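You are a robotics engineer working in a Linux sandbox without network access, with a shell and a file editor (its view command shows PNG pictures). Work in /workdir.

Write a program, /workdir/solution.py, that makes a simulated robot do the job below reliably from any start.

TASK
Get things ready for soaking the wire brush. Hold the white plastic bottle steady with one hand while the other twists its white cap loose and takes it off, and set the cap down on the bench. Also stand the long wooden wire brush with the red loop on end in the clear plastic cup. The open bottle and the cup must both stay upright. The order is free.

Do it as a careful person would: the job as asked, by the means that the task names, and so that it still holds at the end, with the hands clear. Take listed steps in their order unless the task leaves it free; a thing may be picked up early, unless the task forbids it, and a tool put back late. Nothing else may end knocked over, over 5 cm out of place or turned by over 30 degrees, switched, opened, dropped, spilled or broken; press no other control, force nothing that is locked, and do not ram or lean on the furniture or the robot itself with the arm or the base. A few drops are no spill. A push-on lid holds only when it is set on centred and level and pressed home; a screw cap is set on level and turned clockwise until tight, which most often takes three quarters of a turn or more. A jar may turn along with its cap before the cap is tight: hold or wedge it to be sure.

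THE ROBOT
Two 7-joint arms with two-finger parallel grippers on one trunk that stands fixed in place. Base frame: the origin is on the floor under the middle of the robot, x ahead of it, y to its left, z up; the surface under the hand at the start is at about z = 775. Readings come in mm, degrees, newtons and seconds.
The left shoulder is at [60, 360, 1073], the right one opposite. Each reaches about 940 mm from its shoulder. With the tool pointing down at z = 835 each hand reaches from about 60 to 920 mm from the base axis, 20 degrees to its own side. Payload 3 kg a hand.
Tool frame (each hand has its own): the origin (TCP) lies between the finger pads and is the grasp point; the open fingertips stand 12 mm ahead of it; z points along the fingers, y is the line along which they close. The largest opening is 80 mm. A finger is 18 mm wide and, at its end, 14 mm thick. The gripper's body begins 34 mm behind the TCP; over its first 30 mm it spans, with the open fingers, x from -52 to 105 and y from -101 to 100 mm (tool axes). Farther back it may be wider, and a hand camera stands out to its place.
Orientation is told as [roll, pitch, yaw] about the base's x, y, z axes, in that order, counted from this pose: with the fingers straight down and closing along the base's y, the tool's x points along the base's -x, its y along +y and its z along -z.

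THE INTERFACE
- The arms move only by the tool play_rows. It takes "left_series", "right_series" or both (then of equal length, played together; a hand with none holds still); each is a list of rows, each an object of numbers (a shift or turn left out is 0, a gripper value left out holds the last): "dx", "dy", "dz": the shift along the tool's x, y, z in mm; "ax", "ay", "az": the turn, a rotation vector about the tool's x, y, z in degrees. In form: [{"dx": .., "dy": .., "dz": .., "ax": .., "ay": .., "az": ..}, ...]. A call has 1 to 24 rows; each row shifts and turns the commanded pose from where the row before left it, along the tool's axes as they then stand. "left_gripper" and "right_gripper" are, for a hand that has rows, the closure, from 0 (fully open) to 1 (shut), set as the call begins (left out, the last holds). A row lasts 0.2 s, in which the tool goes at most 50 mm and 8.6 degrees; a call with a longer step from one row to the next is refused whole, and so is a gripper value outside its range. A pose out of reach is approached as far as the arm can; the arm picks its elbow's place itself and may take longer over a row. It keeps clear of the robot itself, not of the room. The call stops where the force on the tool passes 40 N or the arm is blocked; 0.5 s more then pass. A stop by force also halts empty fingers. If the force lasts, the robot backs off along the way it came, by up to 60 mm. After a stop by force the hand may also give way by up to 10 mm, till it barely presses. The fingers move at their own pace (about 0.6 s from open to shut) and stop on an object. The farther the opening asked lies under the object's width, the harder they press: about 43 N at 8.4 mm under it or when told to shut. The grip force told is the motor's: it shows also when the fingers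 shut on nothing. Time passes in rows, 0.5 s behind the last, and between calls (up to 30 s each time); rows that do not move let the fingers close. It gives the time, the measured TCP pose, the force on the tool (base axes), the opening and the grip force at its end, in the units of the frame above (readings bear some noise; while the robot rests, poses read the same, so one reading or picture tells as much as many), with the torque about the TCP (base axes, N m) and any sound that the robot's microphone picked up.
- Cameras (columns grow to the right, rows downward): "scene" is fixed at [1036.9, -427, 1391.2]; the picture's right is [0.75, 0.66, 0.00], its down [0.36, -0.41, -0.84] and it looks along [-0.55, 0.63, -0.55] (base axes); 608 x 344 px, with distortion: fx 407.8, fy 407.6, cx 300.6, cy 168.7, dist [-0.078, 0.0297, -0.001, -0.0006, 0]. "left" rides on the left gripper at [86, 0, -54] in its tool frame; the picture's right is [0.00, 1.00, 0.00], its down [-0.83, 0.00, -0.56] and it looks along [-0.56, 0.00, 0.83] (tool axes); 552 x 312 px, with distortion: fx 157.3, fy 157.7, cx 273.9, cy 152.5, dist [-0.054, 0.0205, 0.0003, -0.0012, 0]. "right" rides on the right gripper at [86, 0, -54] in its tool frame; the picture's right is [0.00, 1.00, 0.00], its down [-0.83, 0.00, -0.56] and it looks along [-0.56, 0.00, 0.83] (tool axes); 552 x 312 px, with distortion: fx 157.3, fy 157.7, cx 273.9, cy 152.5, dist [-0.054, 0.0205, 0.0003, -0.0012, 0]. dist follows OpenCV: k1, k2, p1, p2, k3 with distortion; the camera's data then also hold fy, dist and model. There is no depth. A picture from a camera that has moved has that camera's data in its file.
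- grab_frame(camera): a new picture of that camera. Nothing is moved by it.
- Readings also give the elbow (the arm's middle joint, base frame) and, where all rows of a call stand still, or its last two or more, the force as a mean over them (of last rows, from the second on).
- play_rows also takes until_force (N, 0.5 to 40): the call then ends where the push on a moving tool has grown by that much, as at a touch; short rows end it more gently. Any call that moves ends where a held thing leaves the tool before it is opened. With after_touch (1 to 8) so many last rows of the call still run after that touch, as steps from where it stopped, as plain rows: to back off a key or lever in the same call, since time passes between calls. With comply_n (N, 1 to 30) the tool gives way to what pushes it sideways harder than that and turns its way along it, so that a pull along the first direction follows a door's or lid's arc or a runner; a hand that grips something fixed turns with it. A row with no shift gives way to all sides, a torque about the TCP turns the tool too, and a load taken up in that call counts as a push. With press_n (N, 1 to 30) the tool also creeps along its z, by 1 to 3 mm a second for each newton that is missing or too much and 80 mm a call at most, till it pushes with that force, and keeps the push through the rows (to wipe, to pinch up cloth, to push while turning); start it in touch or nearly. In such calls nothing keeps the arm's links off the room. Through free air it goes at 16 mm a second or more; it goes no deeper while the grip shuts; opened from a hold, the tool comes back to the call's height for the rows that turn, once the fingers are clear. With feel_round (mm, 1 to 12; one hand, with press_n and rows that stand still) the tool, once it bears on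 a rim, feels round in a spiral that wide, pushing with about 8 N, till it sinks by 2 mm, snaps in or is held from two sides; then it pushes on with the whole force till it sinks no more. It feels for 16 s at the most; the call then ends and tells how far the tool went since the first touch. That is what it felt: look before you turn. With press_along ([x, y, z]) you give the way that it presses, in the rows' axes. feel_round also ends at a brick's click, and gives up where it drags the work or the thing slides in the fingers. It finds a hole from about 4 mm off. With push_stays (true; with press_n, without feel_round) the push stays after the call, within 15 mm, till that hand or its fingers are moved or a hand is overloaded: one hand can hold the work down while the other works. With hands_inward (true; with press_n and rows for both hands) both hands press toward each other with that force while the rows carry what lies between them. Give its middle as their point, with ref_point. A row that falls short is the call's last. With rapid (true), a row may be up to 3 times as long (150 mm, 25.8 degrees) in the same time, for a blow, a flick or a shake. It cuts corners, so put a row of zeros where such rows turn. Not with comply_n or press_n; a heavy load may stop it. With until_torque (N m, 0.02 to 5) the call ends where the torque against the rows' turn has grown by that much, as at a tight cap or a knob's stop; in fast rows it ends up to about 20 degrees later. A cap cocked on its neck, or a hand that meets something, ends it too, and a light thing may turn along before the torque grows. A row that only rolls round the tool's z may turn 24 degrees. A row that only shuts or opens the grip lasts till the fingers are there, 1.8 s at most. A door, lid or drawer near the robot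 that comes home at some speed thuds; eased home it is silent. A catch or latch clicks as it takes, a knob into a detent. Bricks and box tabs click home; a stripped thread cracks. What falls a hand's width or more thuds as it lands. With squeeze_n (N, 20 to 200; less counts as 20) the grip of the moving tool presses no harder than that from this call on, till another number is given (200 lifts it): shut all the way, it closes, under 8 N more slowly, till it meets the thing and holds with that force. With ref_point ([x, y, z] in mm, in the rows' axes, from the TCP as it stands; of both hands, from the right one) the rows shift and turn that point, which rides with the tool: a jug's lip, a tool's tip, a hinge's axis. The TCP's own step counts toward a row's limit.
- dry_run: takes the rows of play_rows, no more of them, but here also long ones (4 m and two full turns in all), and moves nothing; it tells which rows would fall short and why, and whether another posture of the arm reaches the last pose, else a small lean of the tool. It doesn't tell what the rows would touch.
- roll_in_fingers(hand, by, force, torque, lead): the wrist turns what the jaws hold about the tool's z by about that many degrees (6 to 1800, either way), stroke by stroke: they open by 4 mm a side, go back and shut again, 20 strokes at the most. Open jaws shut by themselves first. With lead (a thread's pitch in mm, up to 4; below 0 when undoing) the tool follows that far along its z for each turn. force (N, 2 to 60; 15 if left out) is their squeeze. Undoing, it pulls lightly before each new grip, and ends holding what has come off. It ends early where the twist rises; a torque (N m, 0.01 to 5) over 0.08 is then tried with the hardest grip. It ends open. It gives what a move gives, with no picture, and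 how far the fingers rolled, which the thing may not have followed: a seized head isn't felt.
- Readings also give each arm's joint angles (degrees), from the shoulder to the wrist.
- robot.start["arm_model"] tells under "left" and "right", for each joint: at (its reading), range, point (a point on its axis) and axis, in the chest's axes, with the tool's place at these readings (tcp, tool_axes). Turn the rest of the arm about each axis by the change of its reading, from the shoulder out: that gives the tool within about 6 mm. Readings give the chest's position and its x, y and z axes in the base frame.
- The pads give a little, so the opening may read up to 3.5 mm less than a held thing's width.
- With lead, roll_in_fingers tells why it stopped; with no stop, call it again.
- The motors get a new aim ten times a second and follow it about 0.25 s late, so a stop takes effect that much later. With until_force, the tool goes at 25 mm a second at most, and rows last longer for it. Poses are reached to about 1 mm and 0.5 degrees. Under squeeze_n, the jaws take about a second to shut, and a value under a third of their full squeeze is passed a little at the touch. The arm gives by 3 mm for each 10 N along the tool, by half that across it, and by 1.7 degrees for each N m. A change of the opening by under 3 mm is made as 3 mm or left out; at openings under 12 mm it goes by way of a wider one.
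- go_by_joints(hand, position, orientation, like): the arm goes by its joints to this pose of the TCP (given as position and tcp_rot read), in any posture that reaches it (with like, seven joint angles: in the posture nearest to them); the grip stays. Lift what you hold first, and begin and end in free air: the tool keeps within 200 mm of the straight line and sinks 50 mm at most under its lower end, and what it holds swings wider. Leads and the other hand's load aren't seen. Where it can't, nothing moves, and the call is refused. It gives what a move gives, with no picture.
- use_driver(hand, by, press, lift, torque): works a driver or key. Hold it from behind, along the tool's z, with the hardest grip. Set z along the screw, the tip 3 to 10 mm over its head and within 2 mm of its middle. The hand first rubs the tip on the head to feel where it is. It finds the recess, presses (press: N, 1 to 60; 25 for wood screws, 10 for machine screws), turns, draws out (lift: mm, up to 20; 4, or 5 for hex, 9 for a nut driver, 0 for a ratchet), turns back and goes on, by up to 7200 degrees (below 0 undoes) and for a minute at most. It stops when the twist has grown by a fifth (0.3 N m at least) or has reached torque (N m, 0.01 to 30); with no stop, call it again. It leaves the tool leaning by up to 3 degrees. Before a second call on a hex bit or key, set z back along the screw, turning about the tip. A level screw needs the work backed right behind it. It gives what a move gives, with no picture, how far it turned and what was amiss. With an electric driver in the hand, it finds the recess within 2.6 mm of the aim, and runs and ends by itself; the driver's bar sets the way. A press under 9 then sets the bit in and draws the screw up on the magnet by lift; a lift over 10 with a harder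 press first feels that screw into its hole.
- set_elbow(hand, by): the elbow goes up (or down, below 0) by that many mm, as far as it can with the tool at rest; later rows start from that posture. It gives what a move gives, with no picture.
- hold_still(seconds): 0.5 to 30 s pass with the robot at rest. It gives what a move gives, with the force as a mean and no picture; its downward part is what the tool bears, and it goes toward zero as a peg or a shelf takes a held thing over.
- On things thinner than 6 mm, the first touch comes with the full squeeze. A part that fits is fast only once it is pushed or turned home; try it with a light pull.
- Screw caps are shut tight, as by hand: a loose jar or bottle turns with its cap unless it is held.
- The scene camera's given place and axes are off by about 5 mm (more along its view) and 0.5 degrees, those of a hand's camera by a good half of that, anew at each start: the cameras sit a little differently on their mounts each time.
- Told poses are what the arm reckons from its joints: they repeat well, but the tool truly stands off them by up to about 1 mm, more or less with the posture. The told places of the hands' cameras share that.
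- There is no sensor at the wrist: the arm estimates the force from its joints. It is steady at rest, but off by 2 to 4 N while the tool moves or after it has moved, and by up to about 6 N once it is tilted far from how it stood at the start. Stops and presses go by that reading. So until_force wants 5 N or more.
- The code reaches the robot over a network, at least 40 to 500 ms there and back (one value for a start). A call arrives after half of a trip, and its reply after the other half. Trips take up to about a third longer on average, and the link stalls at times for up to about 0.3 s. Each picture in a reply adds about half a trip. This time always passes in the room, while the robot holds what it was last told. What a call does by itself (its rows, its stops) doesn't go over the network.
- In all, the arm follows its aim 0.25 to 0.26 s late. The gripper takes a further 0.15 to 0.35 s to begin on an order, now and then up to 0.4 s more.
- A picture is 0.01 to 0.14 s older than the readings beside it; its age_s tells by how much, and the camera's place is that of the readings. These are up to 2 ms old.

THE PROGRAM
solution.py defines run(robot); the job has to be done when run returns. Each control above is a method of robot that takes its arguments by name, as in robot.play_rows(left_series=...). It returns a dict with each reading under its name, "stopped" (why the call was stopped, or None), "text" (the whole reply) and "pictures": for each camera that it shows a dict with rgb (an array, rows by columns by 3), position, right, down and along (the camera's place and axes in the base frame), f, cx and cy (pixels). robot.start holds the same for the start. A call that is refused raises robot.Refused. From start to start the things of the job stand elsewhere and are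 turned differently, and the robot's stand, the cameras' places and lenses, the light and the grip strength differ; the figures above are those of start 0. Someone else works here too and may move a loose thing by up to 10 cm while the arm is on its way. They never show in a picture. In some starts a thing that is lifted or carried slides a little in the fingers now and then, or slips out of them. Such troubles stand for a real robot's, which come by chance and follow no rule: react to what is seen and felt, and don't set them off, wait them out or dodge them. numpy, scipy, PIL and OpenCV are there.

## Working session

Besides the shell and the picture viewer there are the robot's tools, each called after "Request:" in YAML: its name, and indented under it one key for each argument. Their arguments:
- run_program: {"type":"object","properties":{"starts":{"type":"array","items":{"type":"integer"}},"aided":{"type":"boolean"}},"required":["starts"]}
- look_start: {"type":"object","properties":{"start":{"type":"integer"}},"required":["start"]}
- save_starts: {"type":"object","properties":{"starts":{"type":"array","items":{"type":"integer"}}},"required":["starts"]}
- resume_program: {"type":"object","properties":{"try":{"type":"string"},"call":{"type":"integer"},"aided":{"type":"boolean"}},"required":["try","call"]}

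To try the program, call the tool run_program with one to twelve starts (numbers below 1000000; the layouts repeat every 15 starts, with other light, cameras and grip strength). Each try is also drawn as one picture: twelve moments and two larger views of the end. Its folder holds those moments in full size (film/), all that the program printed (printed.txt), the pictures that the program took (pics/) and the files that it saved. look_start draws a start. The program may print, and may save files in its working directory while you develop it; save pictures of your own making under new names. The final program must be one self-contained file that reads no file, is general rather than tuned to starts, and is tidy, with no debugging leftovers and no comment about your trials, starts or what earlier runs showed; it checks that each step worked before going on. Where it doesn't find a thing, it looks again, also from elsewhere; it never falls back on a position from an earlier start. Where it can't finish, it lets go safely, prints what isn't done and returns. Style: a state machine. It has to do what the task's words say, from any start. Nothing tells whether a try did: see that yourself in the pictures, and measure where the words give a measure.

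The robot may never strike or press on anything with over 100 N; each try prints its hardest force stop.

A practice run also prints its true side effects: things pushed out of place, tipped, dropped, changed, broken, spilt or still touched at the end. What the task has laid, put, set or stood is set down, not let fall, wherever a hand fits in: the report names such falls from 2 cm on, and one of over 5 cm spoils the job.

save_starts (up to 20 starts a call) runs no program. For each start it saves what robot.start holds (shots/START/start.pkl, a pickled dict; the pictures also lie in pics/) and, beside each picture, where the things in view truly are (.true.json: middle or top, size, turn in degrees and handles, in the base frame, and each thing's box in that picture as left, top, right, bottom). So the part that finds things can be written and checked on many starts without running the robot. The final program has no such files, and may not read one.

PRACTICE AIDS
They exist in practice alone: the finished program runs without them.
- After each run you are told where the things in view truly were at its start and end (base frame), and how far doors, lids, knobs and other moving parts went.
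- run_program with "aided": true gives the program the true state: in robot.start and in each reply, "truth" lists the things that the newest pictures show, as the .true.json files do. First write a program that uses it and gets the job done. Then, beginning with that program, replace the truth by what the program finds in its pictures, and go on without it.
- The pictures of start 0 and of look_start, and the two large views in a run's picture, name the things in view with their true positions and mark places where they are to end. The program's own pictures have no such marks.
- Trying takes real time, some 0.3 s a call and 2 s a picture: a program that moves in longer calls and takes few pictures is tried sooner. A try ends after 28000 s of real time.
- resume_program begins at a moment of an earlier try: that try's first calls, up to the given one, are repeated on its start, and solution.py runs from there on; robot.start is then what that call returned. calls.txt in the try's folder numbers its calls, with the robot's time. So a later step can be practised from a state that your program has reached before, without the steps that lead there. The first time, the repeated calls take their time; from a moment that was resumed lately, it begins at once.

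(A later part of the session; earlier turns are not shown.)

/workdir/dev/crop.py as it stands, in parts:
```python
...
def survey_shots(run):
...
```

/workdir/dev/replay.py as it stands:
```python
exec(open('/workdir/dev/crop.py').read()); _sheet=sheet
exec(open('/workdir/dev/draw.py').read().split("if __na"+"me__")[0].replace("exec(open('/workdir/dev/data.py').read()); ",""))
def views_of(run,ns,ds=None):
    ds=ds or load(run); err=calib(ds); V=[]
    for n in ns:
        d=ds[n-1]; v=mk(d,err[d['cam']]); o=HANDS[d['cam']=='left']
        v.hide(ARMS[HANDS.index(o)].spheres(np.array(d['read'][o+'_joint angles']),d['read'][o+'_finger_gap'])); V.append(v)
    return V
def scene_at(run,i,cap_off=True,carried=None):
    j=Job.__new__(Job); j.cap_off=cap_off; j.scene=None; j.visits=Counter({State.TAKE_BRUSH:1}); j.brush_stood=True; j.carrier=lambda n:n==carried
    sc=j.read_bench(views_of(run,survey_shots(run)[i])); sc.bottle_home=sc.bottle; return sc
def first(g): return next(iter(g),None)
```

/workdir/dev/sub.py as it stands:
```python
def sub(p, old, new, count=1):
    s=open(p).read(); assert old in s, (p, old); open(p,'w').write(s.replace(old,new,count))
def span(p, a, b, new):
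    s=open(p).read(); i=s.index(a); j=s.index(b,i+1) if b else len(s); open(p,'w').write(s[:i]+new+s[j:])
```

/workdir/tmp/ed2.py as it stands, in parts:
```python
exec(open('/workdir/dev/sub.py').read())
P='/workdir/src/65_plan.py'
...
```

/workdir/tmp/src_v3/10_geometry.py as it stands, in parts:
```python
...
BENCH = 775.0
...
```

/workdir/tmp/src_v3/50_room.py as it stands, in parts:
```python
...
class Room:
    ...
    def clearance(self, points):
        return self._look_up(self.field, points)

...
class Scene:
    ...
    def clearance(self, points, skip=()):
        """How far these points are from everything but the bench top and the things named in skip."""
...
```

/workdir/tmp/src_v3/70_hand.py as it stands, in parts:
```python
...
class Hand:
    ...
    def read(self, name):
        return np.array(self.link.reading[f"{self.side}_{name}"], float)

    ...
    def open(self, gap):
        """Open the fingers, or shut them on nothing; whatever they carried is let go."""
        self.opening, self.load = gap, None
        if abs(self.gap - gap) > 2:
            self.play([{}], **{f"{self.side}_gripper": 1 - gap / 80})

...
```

Request:
run_program:
  starts: [105,109,110,111,113,114,115,116]
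  aided: true

```text
start 105: the program crashed; ended at 36 s after 20 calls; force stops 0; side effects: none; picture: runs/036_start105/film.png
truly, at the start (base frame, mm): isopropyl bottle middle [530.0, 115.0, 854.0], turned 54.0 degrees; brass brush middle [803.0, 104.0, 786.0], turned 0.0 degrees; rinse cup middle [698.0, -48.0, 830.0], turned -15.0 degrees; isopropyl bottle cap middle [530.0, 115.0, 928.0], turned 54.0 degrees; grey filament spool middle [572.0, 314.0, 808.0], turned -10.0 degrees; filament dryer lid middle [670.0, -240.0, 888.0], turned to -0.0 degrees (shut 0.0, open 100.0); red filament spool middle [773.0, 326.0, 808.0], turned -12.0 degrees; silver filament spool middle [580.0, 516.0, 808.0], turned -57.0 degrees; filament dryer plug middle [490.0, -140.0, 830.0], turned -6.0 degrees; filament dryer middle [685.0, -240.0, 808.0], turned 90.0 degrees; orange filament spool middle [783.0, 527.0, 808.0], turned -71.0 degrees; filament dryer cord middle [490.0, -287.0, 790.0]
truly, at the end (base frame, mm): isopropyl bottle middle [530.0, 115.0, 854.0], turned 54.0 degrees; brass brush middle [803.0, 104.0, 786.0], turned 0.0 degrees; rinse cup middle [698.0, -48.0, 830.0], turned -15.0 degrees; empty spool middle [600.0, -534.0, 836.0], turned 10.0 degrees; silver filament spool middle [580.0, 516.0, 808.0], turned -57.0 degrees; winder take up turntable middle [600.0, -534.0, 800.0], turned to -0.0 degrees (shut 0.0, open 360.0); grey filament spool middle [572.0, 314.0, 808.0], turned -10.0 degrees; filament dryer cord middle [490.0, -287.0, 790.0]
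truly, parts that move: filament dryer lid turns from 0 (shut) to 100 (open) degrees: -0 at the start, -0 to -0 on the way, -0 at the end; winder take up turntable turns from 0 (shut) to 360 (open) degrees: -0 at the start, -0 to -0 on the way, -0 at the end; flush cutters handle turns from 0 (shut) to 19 (open) degrees: -0 at the start, -0 to -0 on the way, -0 at the end; flush cutters handle turns from 0 (shut) to 19 (open) degrees: -0 at the start, -0 to -0 on the way, -0 at the end; flush cutters handle turns from 0 (shut) to 19 (open) degrees: -0 at the start, -0 to -0 on the way, -0 at the end; filament dryer start button slides from 0 (shut) to 4 (open) mm: -0 at the start, -0 to -0 on the way, -0 at the end
Traceback (most recent call last):
  File "solution.py", line 1863, in run
    Job(robot).run()
    ~~~~~~~~~~~~~~^^
  File "solution.py", line 1393, in run
    state = getattr(self, state.name.lower())()
  File "solution.py", line 1901, in g
    try: return f(self)
                ~^^^^^^
  File "solution.py", line 1543, in survey
    self.scene = self.read_bench(views)
                 ~~~~~~~~~~~~~~~^^^^^^^
  File "solution.py", line 1563, in read_bench
    room.finish(scene.blocks())
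                ~~~~~~~~~~~~^^
  File "solution.py", line 600, in blocks
    return brush + [cylinder(foot, radius, top) for _, foot, radius, _, top in self._posts()]
                                                                               ~~~~~~~~~~~^^
  File "solution.py", line 594, in _posts
    posts += [("cup", self.cup, 75, 886, 990)] * self.brush_in_cup + [("cap", self.cap, 18, BENCH, 792)]
             ~~~~~~~~~~~~~~~~~~~~~~~~~~~~~~~~~~^~~~~~~~~~~~~~~~~~~
TypeError: can't multiply sequence by non-int of type 'numpy.bool'

start 109: the program crashed; ended at 33 s after 22 calls; force stops 0; side effects: none; picture: runs/036_start109/film.png
truly, at the start (base frame, mm): isopropyl bottle middle [652.0, -35.0, 854.0], turned 150.0 degrees; brass brush middle [896.0, 56.0, 786.0], turned -86.0 degrees; rinse cup middle [635.0, 102.0, 830.0], turned -75.0 degrees; isopropyl bottle cap middle [652.0, -35.0, 928.0], turned 150.0 degrees; filament dryer lid middle [620.0, -240.0, 888.0], turned to -0.0 degrees (shut 0.0, open 100.0); filament dryer plug middle [440.0, -140.0, 830.0], turned -6.0 degrees; grey filament spool middle [522.0, 314.0, 808.0], turned -10.0 degrees; red filament spool middle [723.0, 326.0, 808.0], turned -12.0 degrees; filament dryer middle [635.0, -240.0, 808.0], turned 90.0 degrees; filament dryer cord middle [440.0, -287.0, 790.0]; filament dryer start button middle [768.0, -142.0, 819.0], slid to -0.0 (shut 0.0, open 4.0); silver filament spool middle [530.0, 516.0, 808.0], turned -57.0 degrees
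truly, at the end (base frame, mm): isopropyl bottle middle [652.0, -35.0, 854.0], turned 150.0 degrees; brass brush middle [896.0, 56.0, 786.0], turned -86.0 degrees; rinse cup middle [635.0, 102.0, 830.0], turned -75.0 degrees; empty spool middle [550.0, -534.0, 836.0], turned 10.0 degrees; silver filament spool middle [530.0, 516.0, 808.0], turned -57.0 degrees; winder take up turntable middle [550.0, -534.0, 800.0], turned to -0.0 degrees (shut 0.0, open 360.0); grey filament spool middle [522.0, 314.0, 808.0], turned -10.0 degrees; filament dryer cord middle [440.0, -287.0, 790.0]; filament dryer lid middle [620.0, -240.0, 888.0], turned to -0.0 degrees (shut 0.0, open 100.0)
truly, parts that move: filament dryer lid turns from 0 (shut) to 100 (open) degrees: -0 at the start, -0 to -0 on the way, -0 at the end; filament dryer start button slides from 0 (shut) to 4 (open) mm: -0 at the start, -0 to -0 on the way, -0 at the end; winder take up turntable turns from 0 (shut) to 360 (open) degrees: -0 at the start, -0 to -0 on the way, -0 at the end; flush cutters handle turns from 0 (shut) to 19 (open) degrees: -0 at the start, -0 to -0 on the way, -0 at the end; flush cutters handle turns from 0 (shut) to 19 (open) degrees: -0 at the start, -0 to -0 on the way, -0 at the end; filament dryer heat dial turns from 0 (shut) to 120 (open) degrees: 0 at the start, 0 to 0 on the way, 0 at the end; filament dryer power switch turns from 0 (shut) to 44 (open) degrees: -0 at the start, -0 to -0 on the way, -0 at the end
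Traceback (most recent call last):
  File "solution.py", line 1863, in run
    Job(robot).run()
    ~~~~~~~~~~~~~~^^
  File "solution.py", line 1393, in run
    state = getattr(self, state.name.lower())()
  File "solution.py", line 1901, in g
    try: return f(self)
                ~^^^^^^
  File "solution.py", line 1543, in survey
    self.scene = self.read_bench(views)
                 ~~~~~~~~~~~~~~~^^^^^^^
  File "solution.py", line 1563, in read_bench
    room.finish(scene.blocks())
                ~~~~~~~~~~~~^^
  File "solution.py", line 600, in blocks
    return brush + [cylinder(foot, radius, top) for _, foot, radius, _, top in self._posts()]
                                                                               ~~~~~~~~~~~^^
  File "solution.py", line 594, in _posts
    posts += [("cup", self.cup, 75, 886, 990)] * self.brush_in_cup + [("cap", self.cap, 18, BENCH, 792)]
             ~~~~~~~~~~~~~~~~~~~~~~~~~~~~~~~~~~^~~~~~~~~~~~~~~~~~~
TypeError: can't multiply sequence by non-int of type 'numpy.bool'

start 110: the program crashed; ended at 34 s after 22 calls; force stops 0; side effects: none; picture: runs/036_start110/film.png
truly, at the start (base frame, mm): isopropyl bottle middle [410.0, -97.0, 854.0], turned 121.0 degrees; brass brush middle [808.0, -57.0, 786.0], turned -107.0 degrees; rinse cup middle [427.0, 80.0, 830.0], turned 95.0 degrees; filament dryer lid middle [570.0, -290.0, 888.0], turned to -0.0 degrees (shut 0.0, open 100.0); isopropyl bottle cap middle [410.0, -97.0, 928.0], turned 120.0 degrees; filament dryer plug middle [390.0, -190.0, 830.0], turned -6.0 degrees; filament dryer middle [585.0, -290.0, 808.0], turned 90.0 degrees; filament dryer cord middle [390.0, -337.0, 790.0]; red filament spool middle [673.0, 276.0,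 808.0], turned -12.0 degrees; filament dryer heat dial middle [723.0, -325.0, 824.0], turned to 0.0 degrees (shut 0.0, open 120.0); filament dryer start button middle [718.0, -192.0, 819.0], slid to -0.0 (shut 0.0, open 4.0); grey filament spool middle [472.0, 264.0, 808.0], turned -10.0 degrees; filament dryer power switch middle [730.0, -384.0, 822.0], turned to -0.0 degrees (shut 0.0, open 44.0)
truly, at the end (base frame, mm): isopropyl bottle middle [410.0, -97.0, 854.0], turned 121.0 degrees; brass brush middle [808.0, -57.0, 786.0], turned -107.0 degrees; rinse cup middle [427.0, 80.0, 830.0], turned 95.0 degrees; empty spool middle [500.0, -584.0, 836.0], turned 10.0 degrees; silver filament spool middle [480.0, 466.0, 808.0], turned -57.0 degrees; filament dryer lid middle [570.0, -290.0, 888.0], turned to -0.0 degrees (shut 0.0, open 100.0); winder take up turntable middle [500.0, -584.0, 800.0], turned to -0.0 degrees (shut 0.0, open 360.0); filament dryer cord middle [390.0, -337.0, 790.0]; white filament spool middle [475.0, 667.0, 808.0], turned -92.0 degrees; grey filament spool middle [472.0, 264.0, 808.0], turned -10.0 degrees
truly, parts that move: filament dryer lid turns from 0 (shut) to 100 (open) degrees: -0 at the start, -0 to -0 on the way, -0 at the end; filament dryer heat dial turns from 0 (shut) to 120 (open) degrees: 0 at the start, 0 to 0 on the way, 0 at the end; filament dryer start button slides from 0 (shut) to 4 (open) mm: -0 at the start, -0 to -0 on the way, -0 at the end; filament dryer power switch turns from 0 (shut) to 44 (open) degrees: -0 at the start, -0 to -0 on the way, -0 at the end; winder take up turntable turns from 0 (shut) to 360 (open) degrees: -0 at the start, -0 to -0 on the way, -0 at the end; flush cutters handle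 turns from 0 (shut) to 19 (open) degrees: -0 at the start, -0 to -0 on the way, -0 at the end; flush cutters handle turns from 0 (shut) to 19 (open) degrees: -0 at the start, -0 to -0 on the way, -0 at the end; flush cutters handle turns from 0 (shut) to 19 (open) degrees: -0 at the start, -0 to -0 on the way, -0 at the end
Traceback (most recent call last):
  File "solution.py", line 1863, in run
    Job(robot).run()
    ~~~~~~~~~~~~~~^^
  File "solution.py", line 1393, in run
    state = getattr(self, state.name.lower())()
  File "solution.py", line 1901, in g
    try: return f(self)
                ~^^^^^^
  File "solution.py", line 1543, in survey
    self.scene = self.read_bench(views)
                 ~~~~~~~~~~~~~~~^^^^^^^
  File "solution.py", line 1563, in read_bench
    room.finish(scene.blocks())
                ~~~~~~~~~~~~^^
  File "solution.py", line 600, in blocks
    return brush + [cylinder(foot, radius, top) for _, foot, radius, _, top in self._posts()]
                                                                               ~~~~~~~~~~~^^
  File "solution.py", line 594, in _posts
    posts += [("cup", self.cup, 75, 886, 990)] * self.brush_in_cup + [("cap", self.cap, 18, BENCH, 792)]
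             ~~~~~~~~~~~~~~~~~~~~~~~~~~~~~~~~~~^~~~~~~~~~~~~~~~~~~
TypeError: can't multiply sequence by non-int of type 'numpy.bool'

start 111: the program crashed; ended at 33 s after 22 calls; force stops 0; side effects: none; picture: runs/036_start111/film.png
truly, at the start (base frame, mm): isopropyl bottle middle [541.0, -86.0, 854.0], turned 89.0 degrees; brass brush middle [531.0, 91.0, 786.0], turned 79.0 degrees; rinse cup middle [713.0, 69.0, 830.0], turned -70.0 degrees; isopropyl bottle cap middle [541.0, -86.0, 928.0], turned 89.0 degrees; grey filament spool middle [572.0, 264.0, 808.0], turned -10.0 degrees; filament dryer lid middle [670.0, -290.0, 888.0], turned to -0.0 degrees (shut 0.0, open 100.0); filament dryer plug middle [490.0, -190.0, 830.0], turned -6.0 degrees; red filament spool middle [773.0, 276.0, 808.0], turned -12.0 degrees; silver filament spool middle [580.0, 466.0, 808.0], turned -57.0 degrees; filament dryer middle [685.0, -290.0, 808.0], turned 90.0 degrees; filament dryer cord middle [490.0, -337.0, 790.0]; orange filament spool middle [783.0, 477.0, 808.0], turned -71.0 degrees; filament dryer start button middle [818.0, -192.0, 819.0], slid to -0.0 (shut 0.0, open 4.0)
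truly, at the end (base frame, mm): isopropyl bottle middle [541.0, -86.0, 854.0], turned 89.0 degrees; brass brush middle [531.0, 91.0, 786.0], turned 79.0 degrees; rinse cup middle [713.0, 69.0, 830.0], turned -70.0 degrees; empty spool middle [600.0, -584.0, 836.0], turned 10.0 degrees; silver filament spool middle [580.0, 466.0, 808.0], turned -57.0 degrees; filament dryer cord middle [490.0, -337.0, 790.0]; filament dryer lid middle [670.0, -290.0, 888.0], turned to -0.0 degrees (shut 0.0, open 100.0); winder take up turntable middle [600.0, -584.0, 800.0], turned to -0.0 degrees (shut 0.0, open 360.0)
truly, parts that move: filament dryer lid turns from 0 (shut) to 100 (open) degrees: -0 at the start, -0 to -0 on the way, -0 at the end; filament dryer start button slides from 0 (shut) to 4 (open) mm: -0 at the start, -0 to -0 on the way, -0 at the end; winder take up turntable turns from 0 (shut) to 360 (open) degrees: -0 at the start, -0 to -0 on the way, -0 at the end; flush cutters handle turns from 0 (shut) to 19 (open) degrees: -0 at the start, -0 to -0 on the way, -0 at the end; flush cutters handle turns from 0 (shut) to 19 (open) degrees: -0 at the start, -0 to -0 on the way, -0 at the end; flush cutters handle turns from 0 (shut) to 19 (open) degrees: -0 at the start, -0 to -0 on the way, -0 at the end; filament dryer heat dial turns from 0 (shut) to 120 (open) degrees: 0 at the start, 0 to 0 on the way, 0 at the end; filament dryer power switch turns from 0 (shut) to 44 (open) degrees: -0 at the start, -0 to -0 on the way, -0 at the end
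Traceback (most recent call last):
  File "solution.py", line 1863, in run
    Job(robot).run()
    ~~~~~~~~~~~~~~^^
  File "solution.py", line 1393, in run
    state = getattr(self, state.name.lower())()
  File "solution.py", line 1901, in g
    try: return f(self)
                ~^^^^^^
  File "solution.py", line 1543, in survey
    self.scene = self.read_bench(views)
                 ~~~~~~~~~~~~~~~^^^^^^^
  File "solution.py", line 1563, in read_bench
    room.finish(scene.blocks())
                ~~~~~~~~~~~~^^
  File "solution.py", line 600, in blocks
    return brush + [cylinder(foot, radius, top) for _, foot, radius, _, top in self._posts()]
                                                                               ~~~~~~~~~~~^^
  File "solution.py", line 594, in _posts
    posts += [("cup", self.cup, 75, 886, 990)] * self.brush_in_cup + [("cap", self.cap, 18, BENCH, 792)]
             ~~~~~~~~~~~~~~~~~~~~~~~~~~~~~~~~~~^~~~~~~~~~~~~~~~~~~
TypeError: can't multiply sequence by non-int of type 'numpy.bool'

start 113: the program crashed; ended at 30 s after 20 calls; force stops 0; side effects: none; picture: runs/036_start113/film.png
truly, at the start (base frame, mm): isopropyl bottle middle [520.0, -97.0, 854.0], turned -61.0 degrees; brass brush middle [823.0, -90.0, 786.0], turned 76.0 degrees; rinse cup middle [652.0, -16.0, 830.0], turned 86.0 degrees; isopropyl bottle cap middle [520.0, -97.0, 928.0], turned -61.0 degrees; filament dryer lid middle [670.0, -340.0, 888.0], turned to -0.0 degrees (shut 0.0, open 100.0); filament dryer plug middle [490.0, -240.0, 830.0], turned -6.0 degrees; grey filament spool middle [572.0, 214.0, 808.0], turned -10.0 degrees; red filament spool middle [773.0, 226.0, 808.0], turned -12.0 degrees; filament dryer middle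 [685.0, -340.0, 808.0], turned 90.0 degrees; filament dryer cord middle [490.0, -387.0, 790.0]; silver filament spool middle [580.0, 416.0, 808.0], turned -57.0 degrees; filament dryer start button middle [818.0, -242.0, 819.0], slid to -0.0 (shut 0.0, open 4.0); orange filament spool middle [783.0, 427.0, 808.0], turned -71.0 degrees; filament dryer heat dial middle [823.0, -375.0, 824.0], turned to 0.0 degrees (shut 0.0, open 120.0); flush cutters handle middle [876.0, 52.0, 780.0], turned to -0.0 degrees (shut 0.0, open 19.0); flush cutters middle [889.0, 105.0, 780.0], turned 57.0 degrees
truly, at the end (base frame, mm): isopropyl bottle middle [520.0, -97.0, 854.0], turned -61.0 degrees; brass brush middle [823.0, -90.0, 786.0], turned 76.0 degrees; rinse cup middle [652.0, -16.0, 830.0], turned 86.0 degrees; filament dryer cord middle [490.0, -387.0, 790.0]; silver filament spool middle [580.0, 416.0, 808.0], turned -57.0 degrees; filament dryer lid middle [670.0, -340.0, 888.0], turned to -0.0 degrees (shut 0.0, open 100.0); empty spool middle [600.0, -634.0, 836.0], turned 10.0 degrees; white filament spool middle [575.0, 617.0, 808.0], turned -92.0 degrees; filament dryer plug middle [490.0, -240.0, 830.0], turned -6.0 degrees
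truly, parts that move: filament dryer lid turns from 0 (shut) to 100 (open) degrees: -0 at the start, -0 to -0 on the way, -0 at the end; filament dryer start button slides from 0 (shut) to 4 (open) mm: -0 at the start, -0 to -0 on the way, -0 at the end; filament dryer heat dial turns from 0 (shut) to 120 (open) degrees: 0 at the start, 0 to 0 on the way, 0 at the end; flush cutters handle turns from 0 (shut) to 19 (open) degrees: -0 at the start, -0 to -0 on the way, -0 at the end; flush cutters handle turns from 0 (shut) to 19 (open) degrees: -0 at the start, -0 to -0 on the way, -0 at the end; flush cutters handle turns from 0 (shut) to 19 (open) degrees: -0 at the start, -0 to -0 on the way, -0 at the end
Traceback (most recent call last):
  File "solution.py", line 1863, in run
    Job(robot).run()
    ~~~~~~~~~~~~~~^^
  File "solution.py", line 1393, in run
    state = getattr(self, state.name.lower())()
  File "solution.py", line 1901, in g
    try: return f(self)
                ~^^^^^^
  File "solution.py", line 1543, in survey
    self.scene = self.read_bench(views)
                 ~~~~~~~~~~~~~~~^^^^^^^
  File "solution.py", line 1563, in read_bench
    room.finish(scene.blocks())
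                ~~~~~~~~~~~~^^
  File "solution.py", line 600, in blocks
    return brush + [cylinder(foot, radius, top) for _, foot, radius, _, top in self._posts()]
                                                                               ~~~~~~~~~~~^^
  File "solution.py", line 594, in _posts
    posts += [("cup", self.cup, 75, 886, 990)] * self.brush_in_cup + [("cap", self.cap, 18, BENCH, 792)]
             ~~~~~~~~~~~~~~~~~~~~~~~~~~~~~~~~~~^~~~~~~~~~~~~~~~~~~
TypeError: can't multiply sequence by non-int of type 'numpy.bool'

start 114: the program crashed; ended at 31 s after 21 calls; force stops 0; side effects: none; picture: runs/036_start114/film.png
truly, at the start (base frame, mm): isopropyl bottle middle [409.0, 81.0, 854.0], turned 43.0 degrees; brass brush middle [819.0, -82.0, 786.0], turned -87.0 degrees; rinse cup middle [536.0, 73.0, 830.0], turned 39.0 degrees; filament dryer lid middle [570.0, -290.0, 888.0], turned to -0.0 degrees (shut 0.0, open 100.0); filament dryer start button middle [718.0, -192.0, 819.0], slid to -0.0 (shut 0.0, open 4.0); filament dryer middle [585.0, -290.0, 808.0], turned 90.0 degrees; filament dryer heat dial middle [723.0, -325.0, 824.0], turned to 0.0 degrees (shut 0.0, open 120.0); filament dryer plug middle [390.0, -190.0, 830.0], turned -6.0 degrees; spent desiccant canister middle [790.0, -150.0, 801.0], turned 70.0 degrees; isopropyl bottle cap middle [409.0, 81.0, 928.0], turned 43.0 degrees; filament dryer power switch middle [730.0, -384.0, 822.0], turned to -0.0 degrees (shut 0.0, open 44.0); spent desiccant canister middle [840.0, -150.0, 801.0], turned 70.0 degrees; grey filament spool middle [472.0, 264.0, 808.0], turned -10.0 degrees; filament dryer cord middle [390.0, -337.0, 790.0]; untrimmed phone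 stand middle [820.0, -370.0, 815.0], turned 90.0 degrees; silver filament spool middle [480.0, 466.0, 808.0], turned -57.0 degrees
truly, at the end (base frame, mm): isopropyl bottle middle [409.0, 81.0, 854.0], turned 43.0 degrees; brass brush middle [819.0, -82.0, 786.0], turned -87.0 degrees; rinse cup middle [536.0, 73.0, 830.0], turned 39.0 degrees; empty spool middle [500.0, -584.0, 836.0], turned 10.0 degrees; silver filament spool middle [480.0, 466.0, 808.0], turned -57.0 degrees; filament dryer lid middle [570.0, -290.0, 888.0], turned to -0.0 degrees (shut 0.0, open 100.0); winder take up turntable middle [500.0, -584.0, 800.0], turned to -0.0 degrees (shut 0.0, open 360.0); filament dryer cord middle [390.0, -337.0, 790.0]; white filament spool middle [475.0, 667.0, 808.0], turned -92.0 degrees; grey filament spool middle [472.0, 264.0, 808.0], turned -10.0 degrees
truly, parts that move: filament dryer lid turns from 0 (shut) to 100 (open) degrees: -0 at the start, -0 to -0 on the way, -0 at the end; filament dryer start button slides from 0 (shut) to 4 (open) mm: -0 at the start, -0 to -0 on the way, -0 at the end; filament dryer heat dial turns from 0 (shut) to 120 (open) degrees: 0 at the start, 0 to 0 on the way, 0 at the end; filament dryer power switch turns from 0 (shut) to 44 (open) degrees: -0 at the start, -0 to -0 on the way, -0 at the end; winder take up turntable turns from 0 (shut) to 360 (open) degrees: -0 at the start, -0 to -0 on the way, -0 at the end; flush cutters handle turns from 0 (shut) to 19 (open) degrees: -0 at the start, -0 to -0 on the way, -0 at the end; flush cutters handle turns from 0 (shut) to 19 (open) degrees: -0 at the start, -0 to -0 on the way, -0 at the end; flush cutters handle turns from 0 (shut) to 19 (open) degrees: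 -0 at the start, -0 to -0 on the way, -0 at the end
Traceback (most recent call last):
  File "solution.py", line 1863, in run
    Job(robot).run()
    ~~~~~~~~~~~~~~^^
  File "solution.py", line 1393, in run
    state = getattr(self, state.name.lower())()
  File "solution.py", line 1901, in g
    try: return f(self)
                ~^^^^^^
  File "solution.py", line 1543, in survey
    self.scene = self.read_bench(views)
                 ~~~~~~~~~~~~~~~^^^^^^^
  File "solution.py", line 1563, in read_bench
    room.finish(scene.blocks())
                ~~~~~~~~~~~~^^
  File "solution.py", line 600, in blocks
    return brush + [cylinder(foot, radius, top) for _, foot, radius, _, top in self._posts()]
                                                                               ~~~~~~~~~~~^^
  File "solution.py", line 594, in _posts
    posts += [("cup", self.cup, 75, 886, 990)] * self.brush_in_cup + [("cap", self.cap, 18, BENCH, 792)]
             ~~~~~~~~~~~~~~~~~~~~~~~~~~~~~~~~~~^~~~~~~~~~~~~~~~~~~
TypeError: can't multiply sequence by non-int of type 'numpy.bool'

start 115: the program crashed; ended at 31 s after 23 calls; force stops 0; side effects: none; picture: runs/036_start115/film.png
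truly, at the start (base frame, mm): isopropyl bottle middle [603.0, -7.0, 854.0], turned -111.0 degrees; brass brush middle [753.0, 4.0, 786.0], turned 0.0 degrees; rinse cup middle [837.0, -40.0, 830.0], turned -109.0 degrees; isopropyl bottle cap middle [603.0, -7.0, 928.0], turned -111.0 degrees; filament dryer lid middle [620.0, -340.0, 888.0], turned to -0.0 degrees (shut 0.0, open 100.0); grey filament spool middle [522.0, 214.0, 808.0], turned -10.0 degrees; filament dryer plug middle [440.0, -240.0, 830.0], turned -6.0 degrees; filament dryer middle [635.0, -340.0, 808.0], turned 90.0 degrees; red filament spool middle [723.0, 226.0, 808.0], turned -12.0 degrees; filament dryer start button middle [768.0, -242.0, 819.0], slid to -0.0 (shut 0.0, open 4.0); silver filament spool middle [530.0, 416.0, 808.0], turned -57.0 degrees; filament dryer cord middle [440.0, -387.0, 790.0]; spent desiccant canister middle [840.0, -200.0, 801.0], turned 70.0 degrees
truly, at the end (base frame, mm): isopropyl bottle middle [603.0, -7.0, 854.0], turned -111.0 degrees; brass brush middle [753.0, 4.0, 786.0], turned 0.0 degrees; rinse cup middle [837.0, -40.0, 830.0], turned -109.0 degrees; filament dryer lid middle [620.0, -340.0, 888.0], turned to -0.0 degrees (shut 0.0, open 100.0); silver filament spool middle [530.0, 416.0, 808.0], turned -57.0 degrees; filament dryer cord middle [440.0, -387.0, 790.0]; empty spool middle [550.0, -634.0, 836.0], turned 10.0 degrees; white filament spool middle [525.0, 617.0, 808.0], turned -92.0 degrees; filament dryer plug middle [440.0, -240.0, 830.0], turned -6.0 degrees; winder take up turntable middle [550.0, -634.0, 800.0], turned to -0.0 degrees (shut 0.0, open 360.0)
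truly, parts that move: filament dryer lid turns from 0 (shut) to 100 (open) degrees: -0 at the start, -0 to -0 on the way, -0 at the end; filament dryer start button slides from 0 (shut) to 4 (open) mm: -0 at the start, -0 to -0 on the way, -0 at the end; winder take up turntable turns from 0 (shut) to 360 (open) degrees: -0 at the start, -0 to -0 on the way, -0 at the end; flush cutters handle turns from 0 (shut) to 19 (open) degrees: -0 at the start, -0 to -0 on the way, -0 at the end; flush cutters handle turns from 0 (shut) to 19 (open) degrees: -0 at the start, -0 to -0 on the way, -0 at the end; filament dryer heat dial turns from 0 (shut) to 120 (open) degrees: 0 at the start, 0 to 0 on the way, 0 at the end; flush cutters handle turns from 0 (shut) to 19 (open) degrees: -0 at the start, -0 to -0 on the way, -0 at the end
Traceback (most recent call last):
  File "solution.py", line 1863, in run
    Job(robot).run()
    ~~~~~~~~~~~~~~^^
  File "solution.py", line 1393, in run
    state = getattr(self, state.name.lower())()
  File "solution.py", line 1901, in g
    try: return f(self)
                ~^^^^^^
  File "solution.py", line 1543, in survey
    self.scene = self.read_bench(views)
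                 ~~~~~~~~~~~~~~~^^^^^^^
  File "solution.py", line 1563, in read_bench
    room.finish(scene.blocks())
                ~~~~~~~~~~~~^^
  File "solution.py", line 600, in blocks
    return brush + [cylinder(foot, radius, top) for _, foot, radius, _, top in self._posts()]
                                                                               ~~~~~~~~~~~^^
  File "solution.py", line 594, in _posts
    posts += [("cup", self.cup, 75, 886, 990)] * self.brush_in_cup + [("cap", self.cap, 18, BENCH, 792)]
             ~~~~~~~~~~~~~~~~~~~~~~~~~~~~~~~~~~^~~~~~~~~~~~~~~~~~~
TypeError: can't multiply sequence by non-int of type 'numpy.bool'

start 116: the program crashed; ended at 33 s after 22 calls; force stops 0; side effects: none; picture: runs/036_start116/film.png
truly, at the start (base frame, mm): isopropyl bottle middle [581.0, -125.0, 854.0], turned 171.0 degrees; brass brush middle [595.0, 54.0, 786.0], turned 92.0 degrees; rinse cup middle [715.0, -54.0, 830.0], turned 136.0 degrees; isopropyl bottle cap middle [581.0, -125.0, 928.0], turned 171.0 degrees; filament dryer lid middle [670.0, -340.0, 888.0], turned to -0.0 degrees (shut 0.0, open 100.0); grey filament spool middle [572.0, 214.0, 808.0], turned -10.0 degrees; filament dryer plug middle [490.0, -240.0, 830.0], turned -6.0 degrees; red filament spool middle [773.0, 226.0, 808.0], turned -12.0 degrees; silver filament spool middle [580.0, 416.0, 808.0], turned -57.0 degrees; filament dryer middle [685.0, -340.0, 808.0], turned 90.0 degrees; filament dryer cord middle [490.0, -387.0, 790.0]; orange filament spool middle [783.0, 427.0, 808.0], turned -71.0 degrees
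truly, at the end (base frame, mm): isopropyl bottle middle [581.0, -125.0, 854.0], turned 171.0 degrees; brass brush middle [595.0, 54.0, 786.0], turned 92.0 degrees; rinse cup middle [715.0, -54.0, 830.0], turned 136.0 degrees; filament dryer cord middle [490.0, -387.0, 790.0]; silver filament spool middle [580.0, 416.0, 808.0], turned -57.0 degrees; filament dryer lid middle [670.0, -340.0, 888.0], turned to -0.0 degrees (shut 0.0, open 100.0); empty spool middle [600.0, -634.0, 836.0], turned 10.0 degrees; filament dryer plug middle [490.0, -240.0, 830.0], turned -6.0 degrees; white filament spool middle [575.0, 617.0, 808.0], turned -92.0 degrees
truly, parts that move: filament dryer lid turns from 0 (shut) to 100 (open) degrees: -0 at the start, -0 to -0 on the way, -0 at the end; flush cutters handle turns from 0 (shut) to 19 (open) degrees: -0 at the start, -0 to -0 on the way, -0 at the end; flush cutters handle turns from 0 (shut) to 19 (open) degrees: -0 at the start, -0 to -0 on the way, -0 at the end; flush cutters handle turns from 0 (shut) to 19 (open) degrees: -0 at the start, -0 to -0 on the way, -0 at the end; filament dryer start button slides from 0 (shut) to 4 (open) mm: -0 at the start, -0 to -0 on the way, -0 at the end
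Traceback (most recent call last):
  File "solution.py", line 1863, in run
    Job(robot).run()
    ~~~~~~~~~~~~~~^^
  File "solution.py", line 1393, in run
    state = getattr(self, state.name.lower())()
  File "solution.py", line 1901, in g
    try: return f(self)
                ~^^^^^^
  File "solution.py", line 1543, in survey
    self.scene = self.read_bench(views)
                 ~~~~~~~~~~~~~~~^^^^^^^
  File "solution.py", line 1563, in read_bench
    room.finish(scene.blocks())
                ~~~~~~~~~~~~^^
  File "solution.py", line 600, in blocks
    return brush + [cylinder(foot, radius, top) for _, foot, radius, _, top in self._posts()]
                                                                               ~~~~~~~~~~~^^
  File "solution.py", line 594, in _posts
    posts += [("cup", self.cup, 75, 886, 990)] * self.brush_in_cup + [("cap", self.cap, 18, BENCH, 792)]
             ~~~~~~~~~~~~~~~~~~~~~~~~~~~~~~~~~~^~~~~~~~~~~~~~~~~~~
TypeError: can't multiply sequence by non-int of type 'numpy.bool'
```

```bash
cd /workdir; cat > tmp/ed.py <<'E'
exec(open('dev/sub.py').read())
sub('src/50_room.py','''        posts += [("cup", self.cup, 75, 886, 990)] * self.brush_in_cup + [("cap", self.cap, 18, BENCH, 792)]
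''','''        posts += [("cup", self.cup if self.brush_in_cup else None, 75, 886, 990), ("cap", self.cap, 18, BENCH, 792)]
''')
E
python tmp/ed.py; dev/build.sh dev/hook.py; awk 'length>120' src/*.py
cat > tmp/t.py <<'E'
exec(open('/workdir/dev/replay.py').read())
for run in ('runs/034_start13','runs/034_start107','runs/036_start116'):
    for i in {0,len(survey_shots(run))-1}:
        sc=scene_at(run,i,cap_off=i>0); print(run,i,sc.bottle,sc.cup,sc.cap,sc.brush and sc.brush.p,sc.brush_in_cup,sc.clearance(np.array([[600.,0,900]])))
E
OMP_NUM_THREADS=1 python tmp/t.py; cat tmp/mc/cup.txt
```

```text
1939 solution.py
runs/034_start13 0 [595.2  75.  775. ] [706.2 -29.2 775. ] None [799.8  53.8 775. ] False [40.1]
runs/034_start13 2 [594.   73.2 775. ] [705.2 -29.8 775. ] [476.8  -1.5 775. ] None True [34.4]
runs/034_start107 0 [ 559. -119.  775.] [620.   28.2 775. ] None [ 849.6 -134.2  775. ] False [14.]
runs/034_start107 4 [542.  -90.8 775. ] [621.  27. 775.] [440.  -21.8 775. ] None True [0.]
runs/036_start116 0 [ 582.2 -126.5  775. ] [715.2 -54.8 775. ] None [594.1  51.9 775. ] False [88.7]
0 0 BAD 3s exit[-120.0.]m16 hold[1s] take@3f0#0[1s]
1 1 OK  8s exit[60.60.]m45 hold[1s] push@-60#1[6s] take@-68f0#0[1s]
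2 2 OK  37s exit[-60.60.]m45 hold[1s] push@-60#6[35s] take@-69f1#0[1s]
3 3 BAD 11s exit[-120.0.]m8 hold[1s] NONE[9s]
4 4 OK  2s exit[0.60.]m46 hold[1s] take@-69f0#0[1s]
5 5 OK  9s move200 exit[0.60.]m46 hold[8s] take@-69f0#0[1s]
6 6 OK  3s exit[-60.60.]m38 hold[1s] take@84f1#0[1s]
7 7 OK  4s exit[-120.0.]m35 hold[2s] take@-8f0#0[2s]
8 8 OK  4s exit[60.120.]m44 hold[1s] take@30f1#0[2s]
9 9 OK  20s exit[-60.-60.]m36 hold[1s] push@-84#3[18s] take@-69f1#0[1s]
10 10 OK  10s exit[-120.0.]m37 hold[1s] push@-60#1[7s] take@30f1#0[1s]
11 11 OK  66s move65 exit[-60.60.]m39 hold[35s] push@78#3[14s] take@84f1#2[17s]
12 12 OK  10s exit[-120.0.]m39 hold[3s] take@30f1#2[6s]
13 13 OK  4s exit[0.-120.]m33 hold[2s] take@-8f1#0[1s]
14 14 OK  41s move200 exit[0.60.]m39 hold[28s] push@-84#1[12s] take@-68f1#0[1s]
15 0 BAD 4s exit[-120.0.]m16 hold[2s] take@-8f0#0[1s]
16 1 OK  15s exit[-60.0.]m36 hold[2s] push@-84#1[12s] take@-69f0#0[1s]
```

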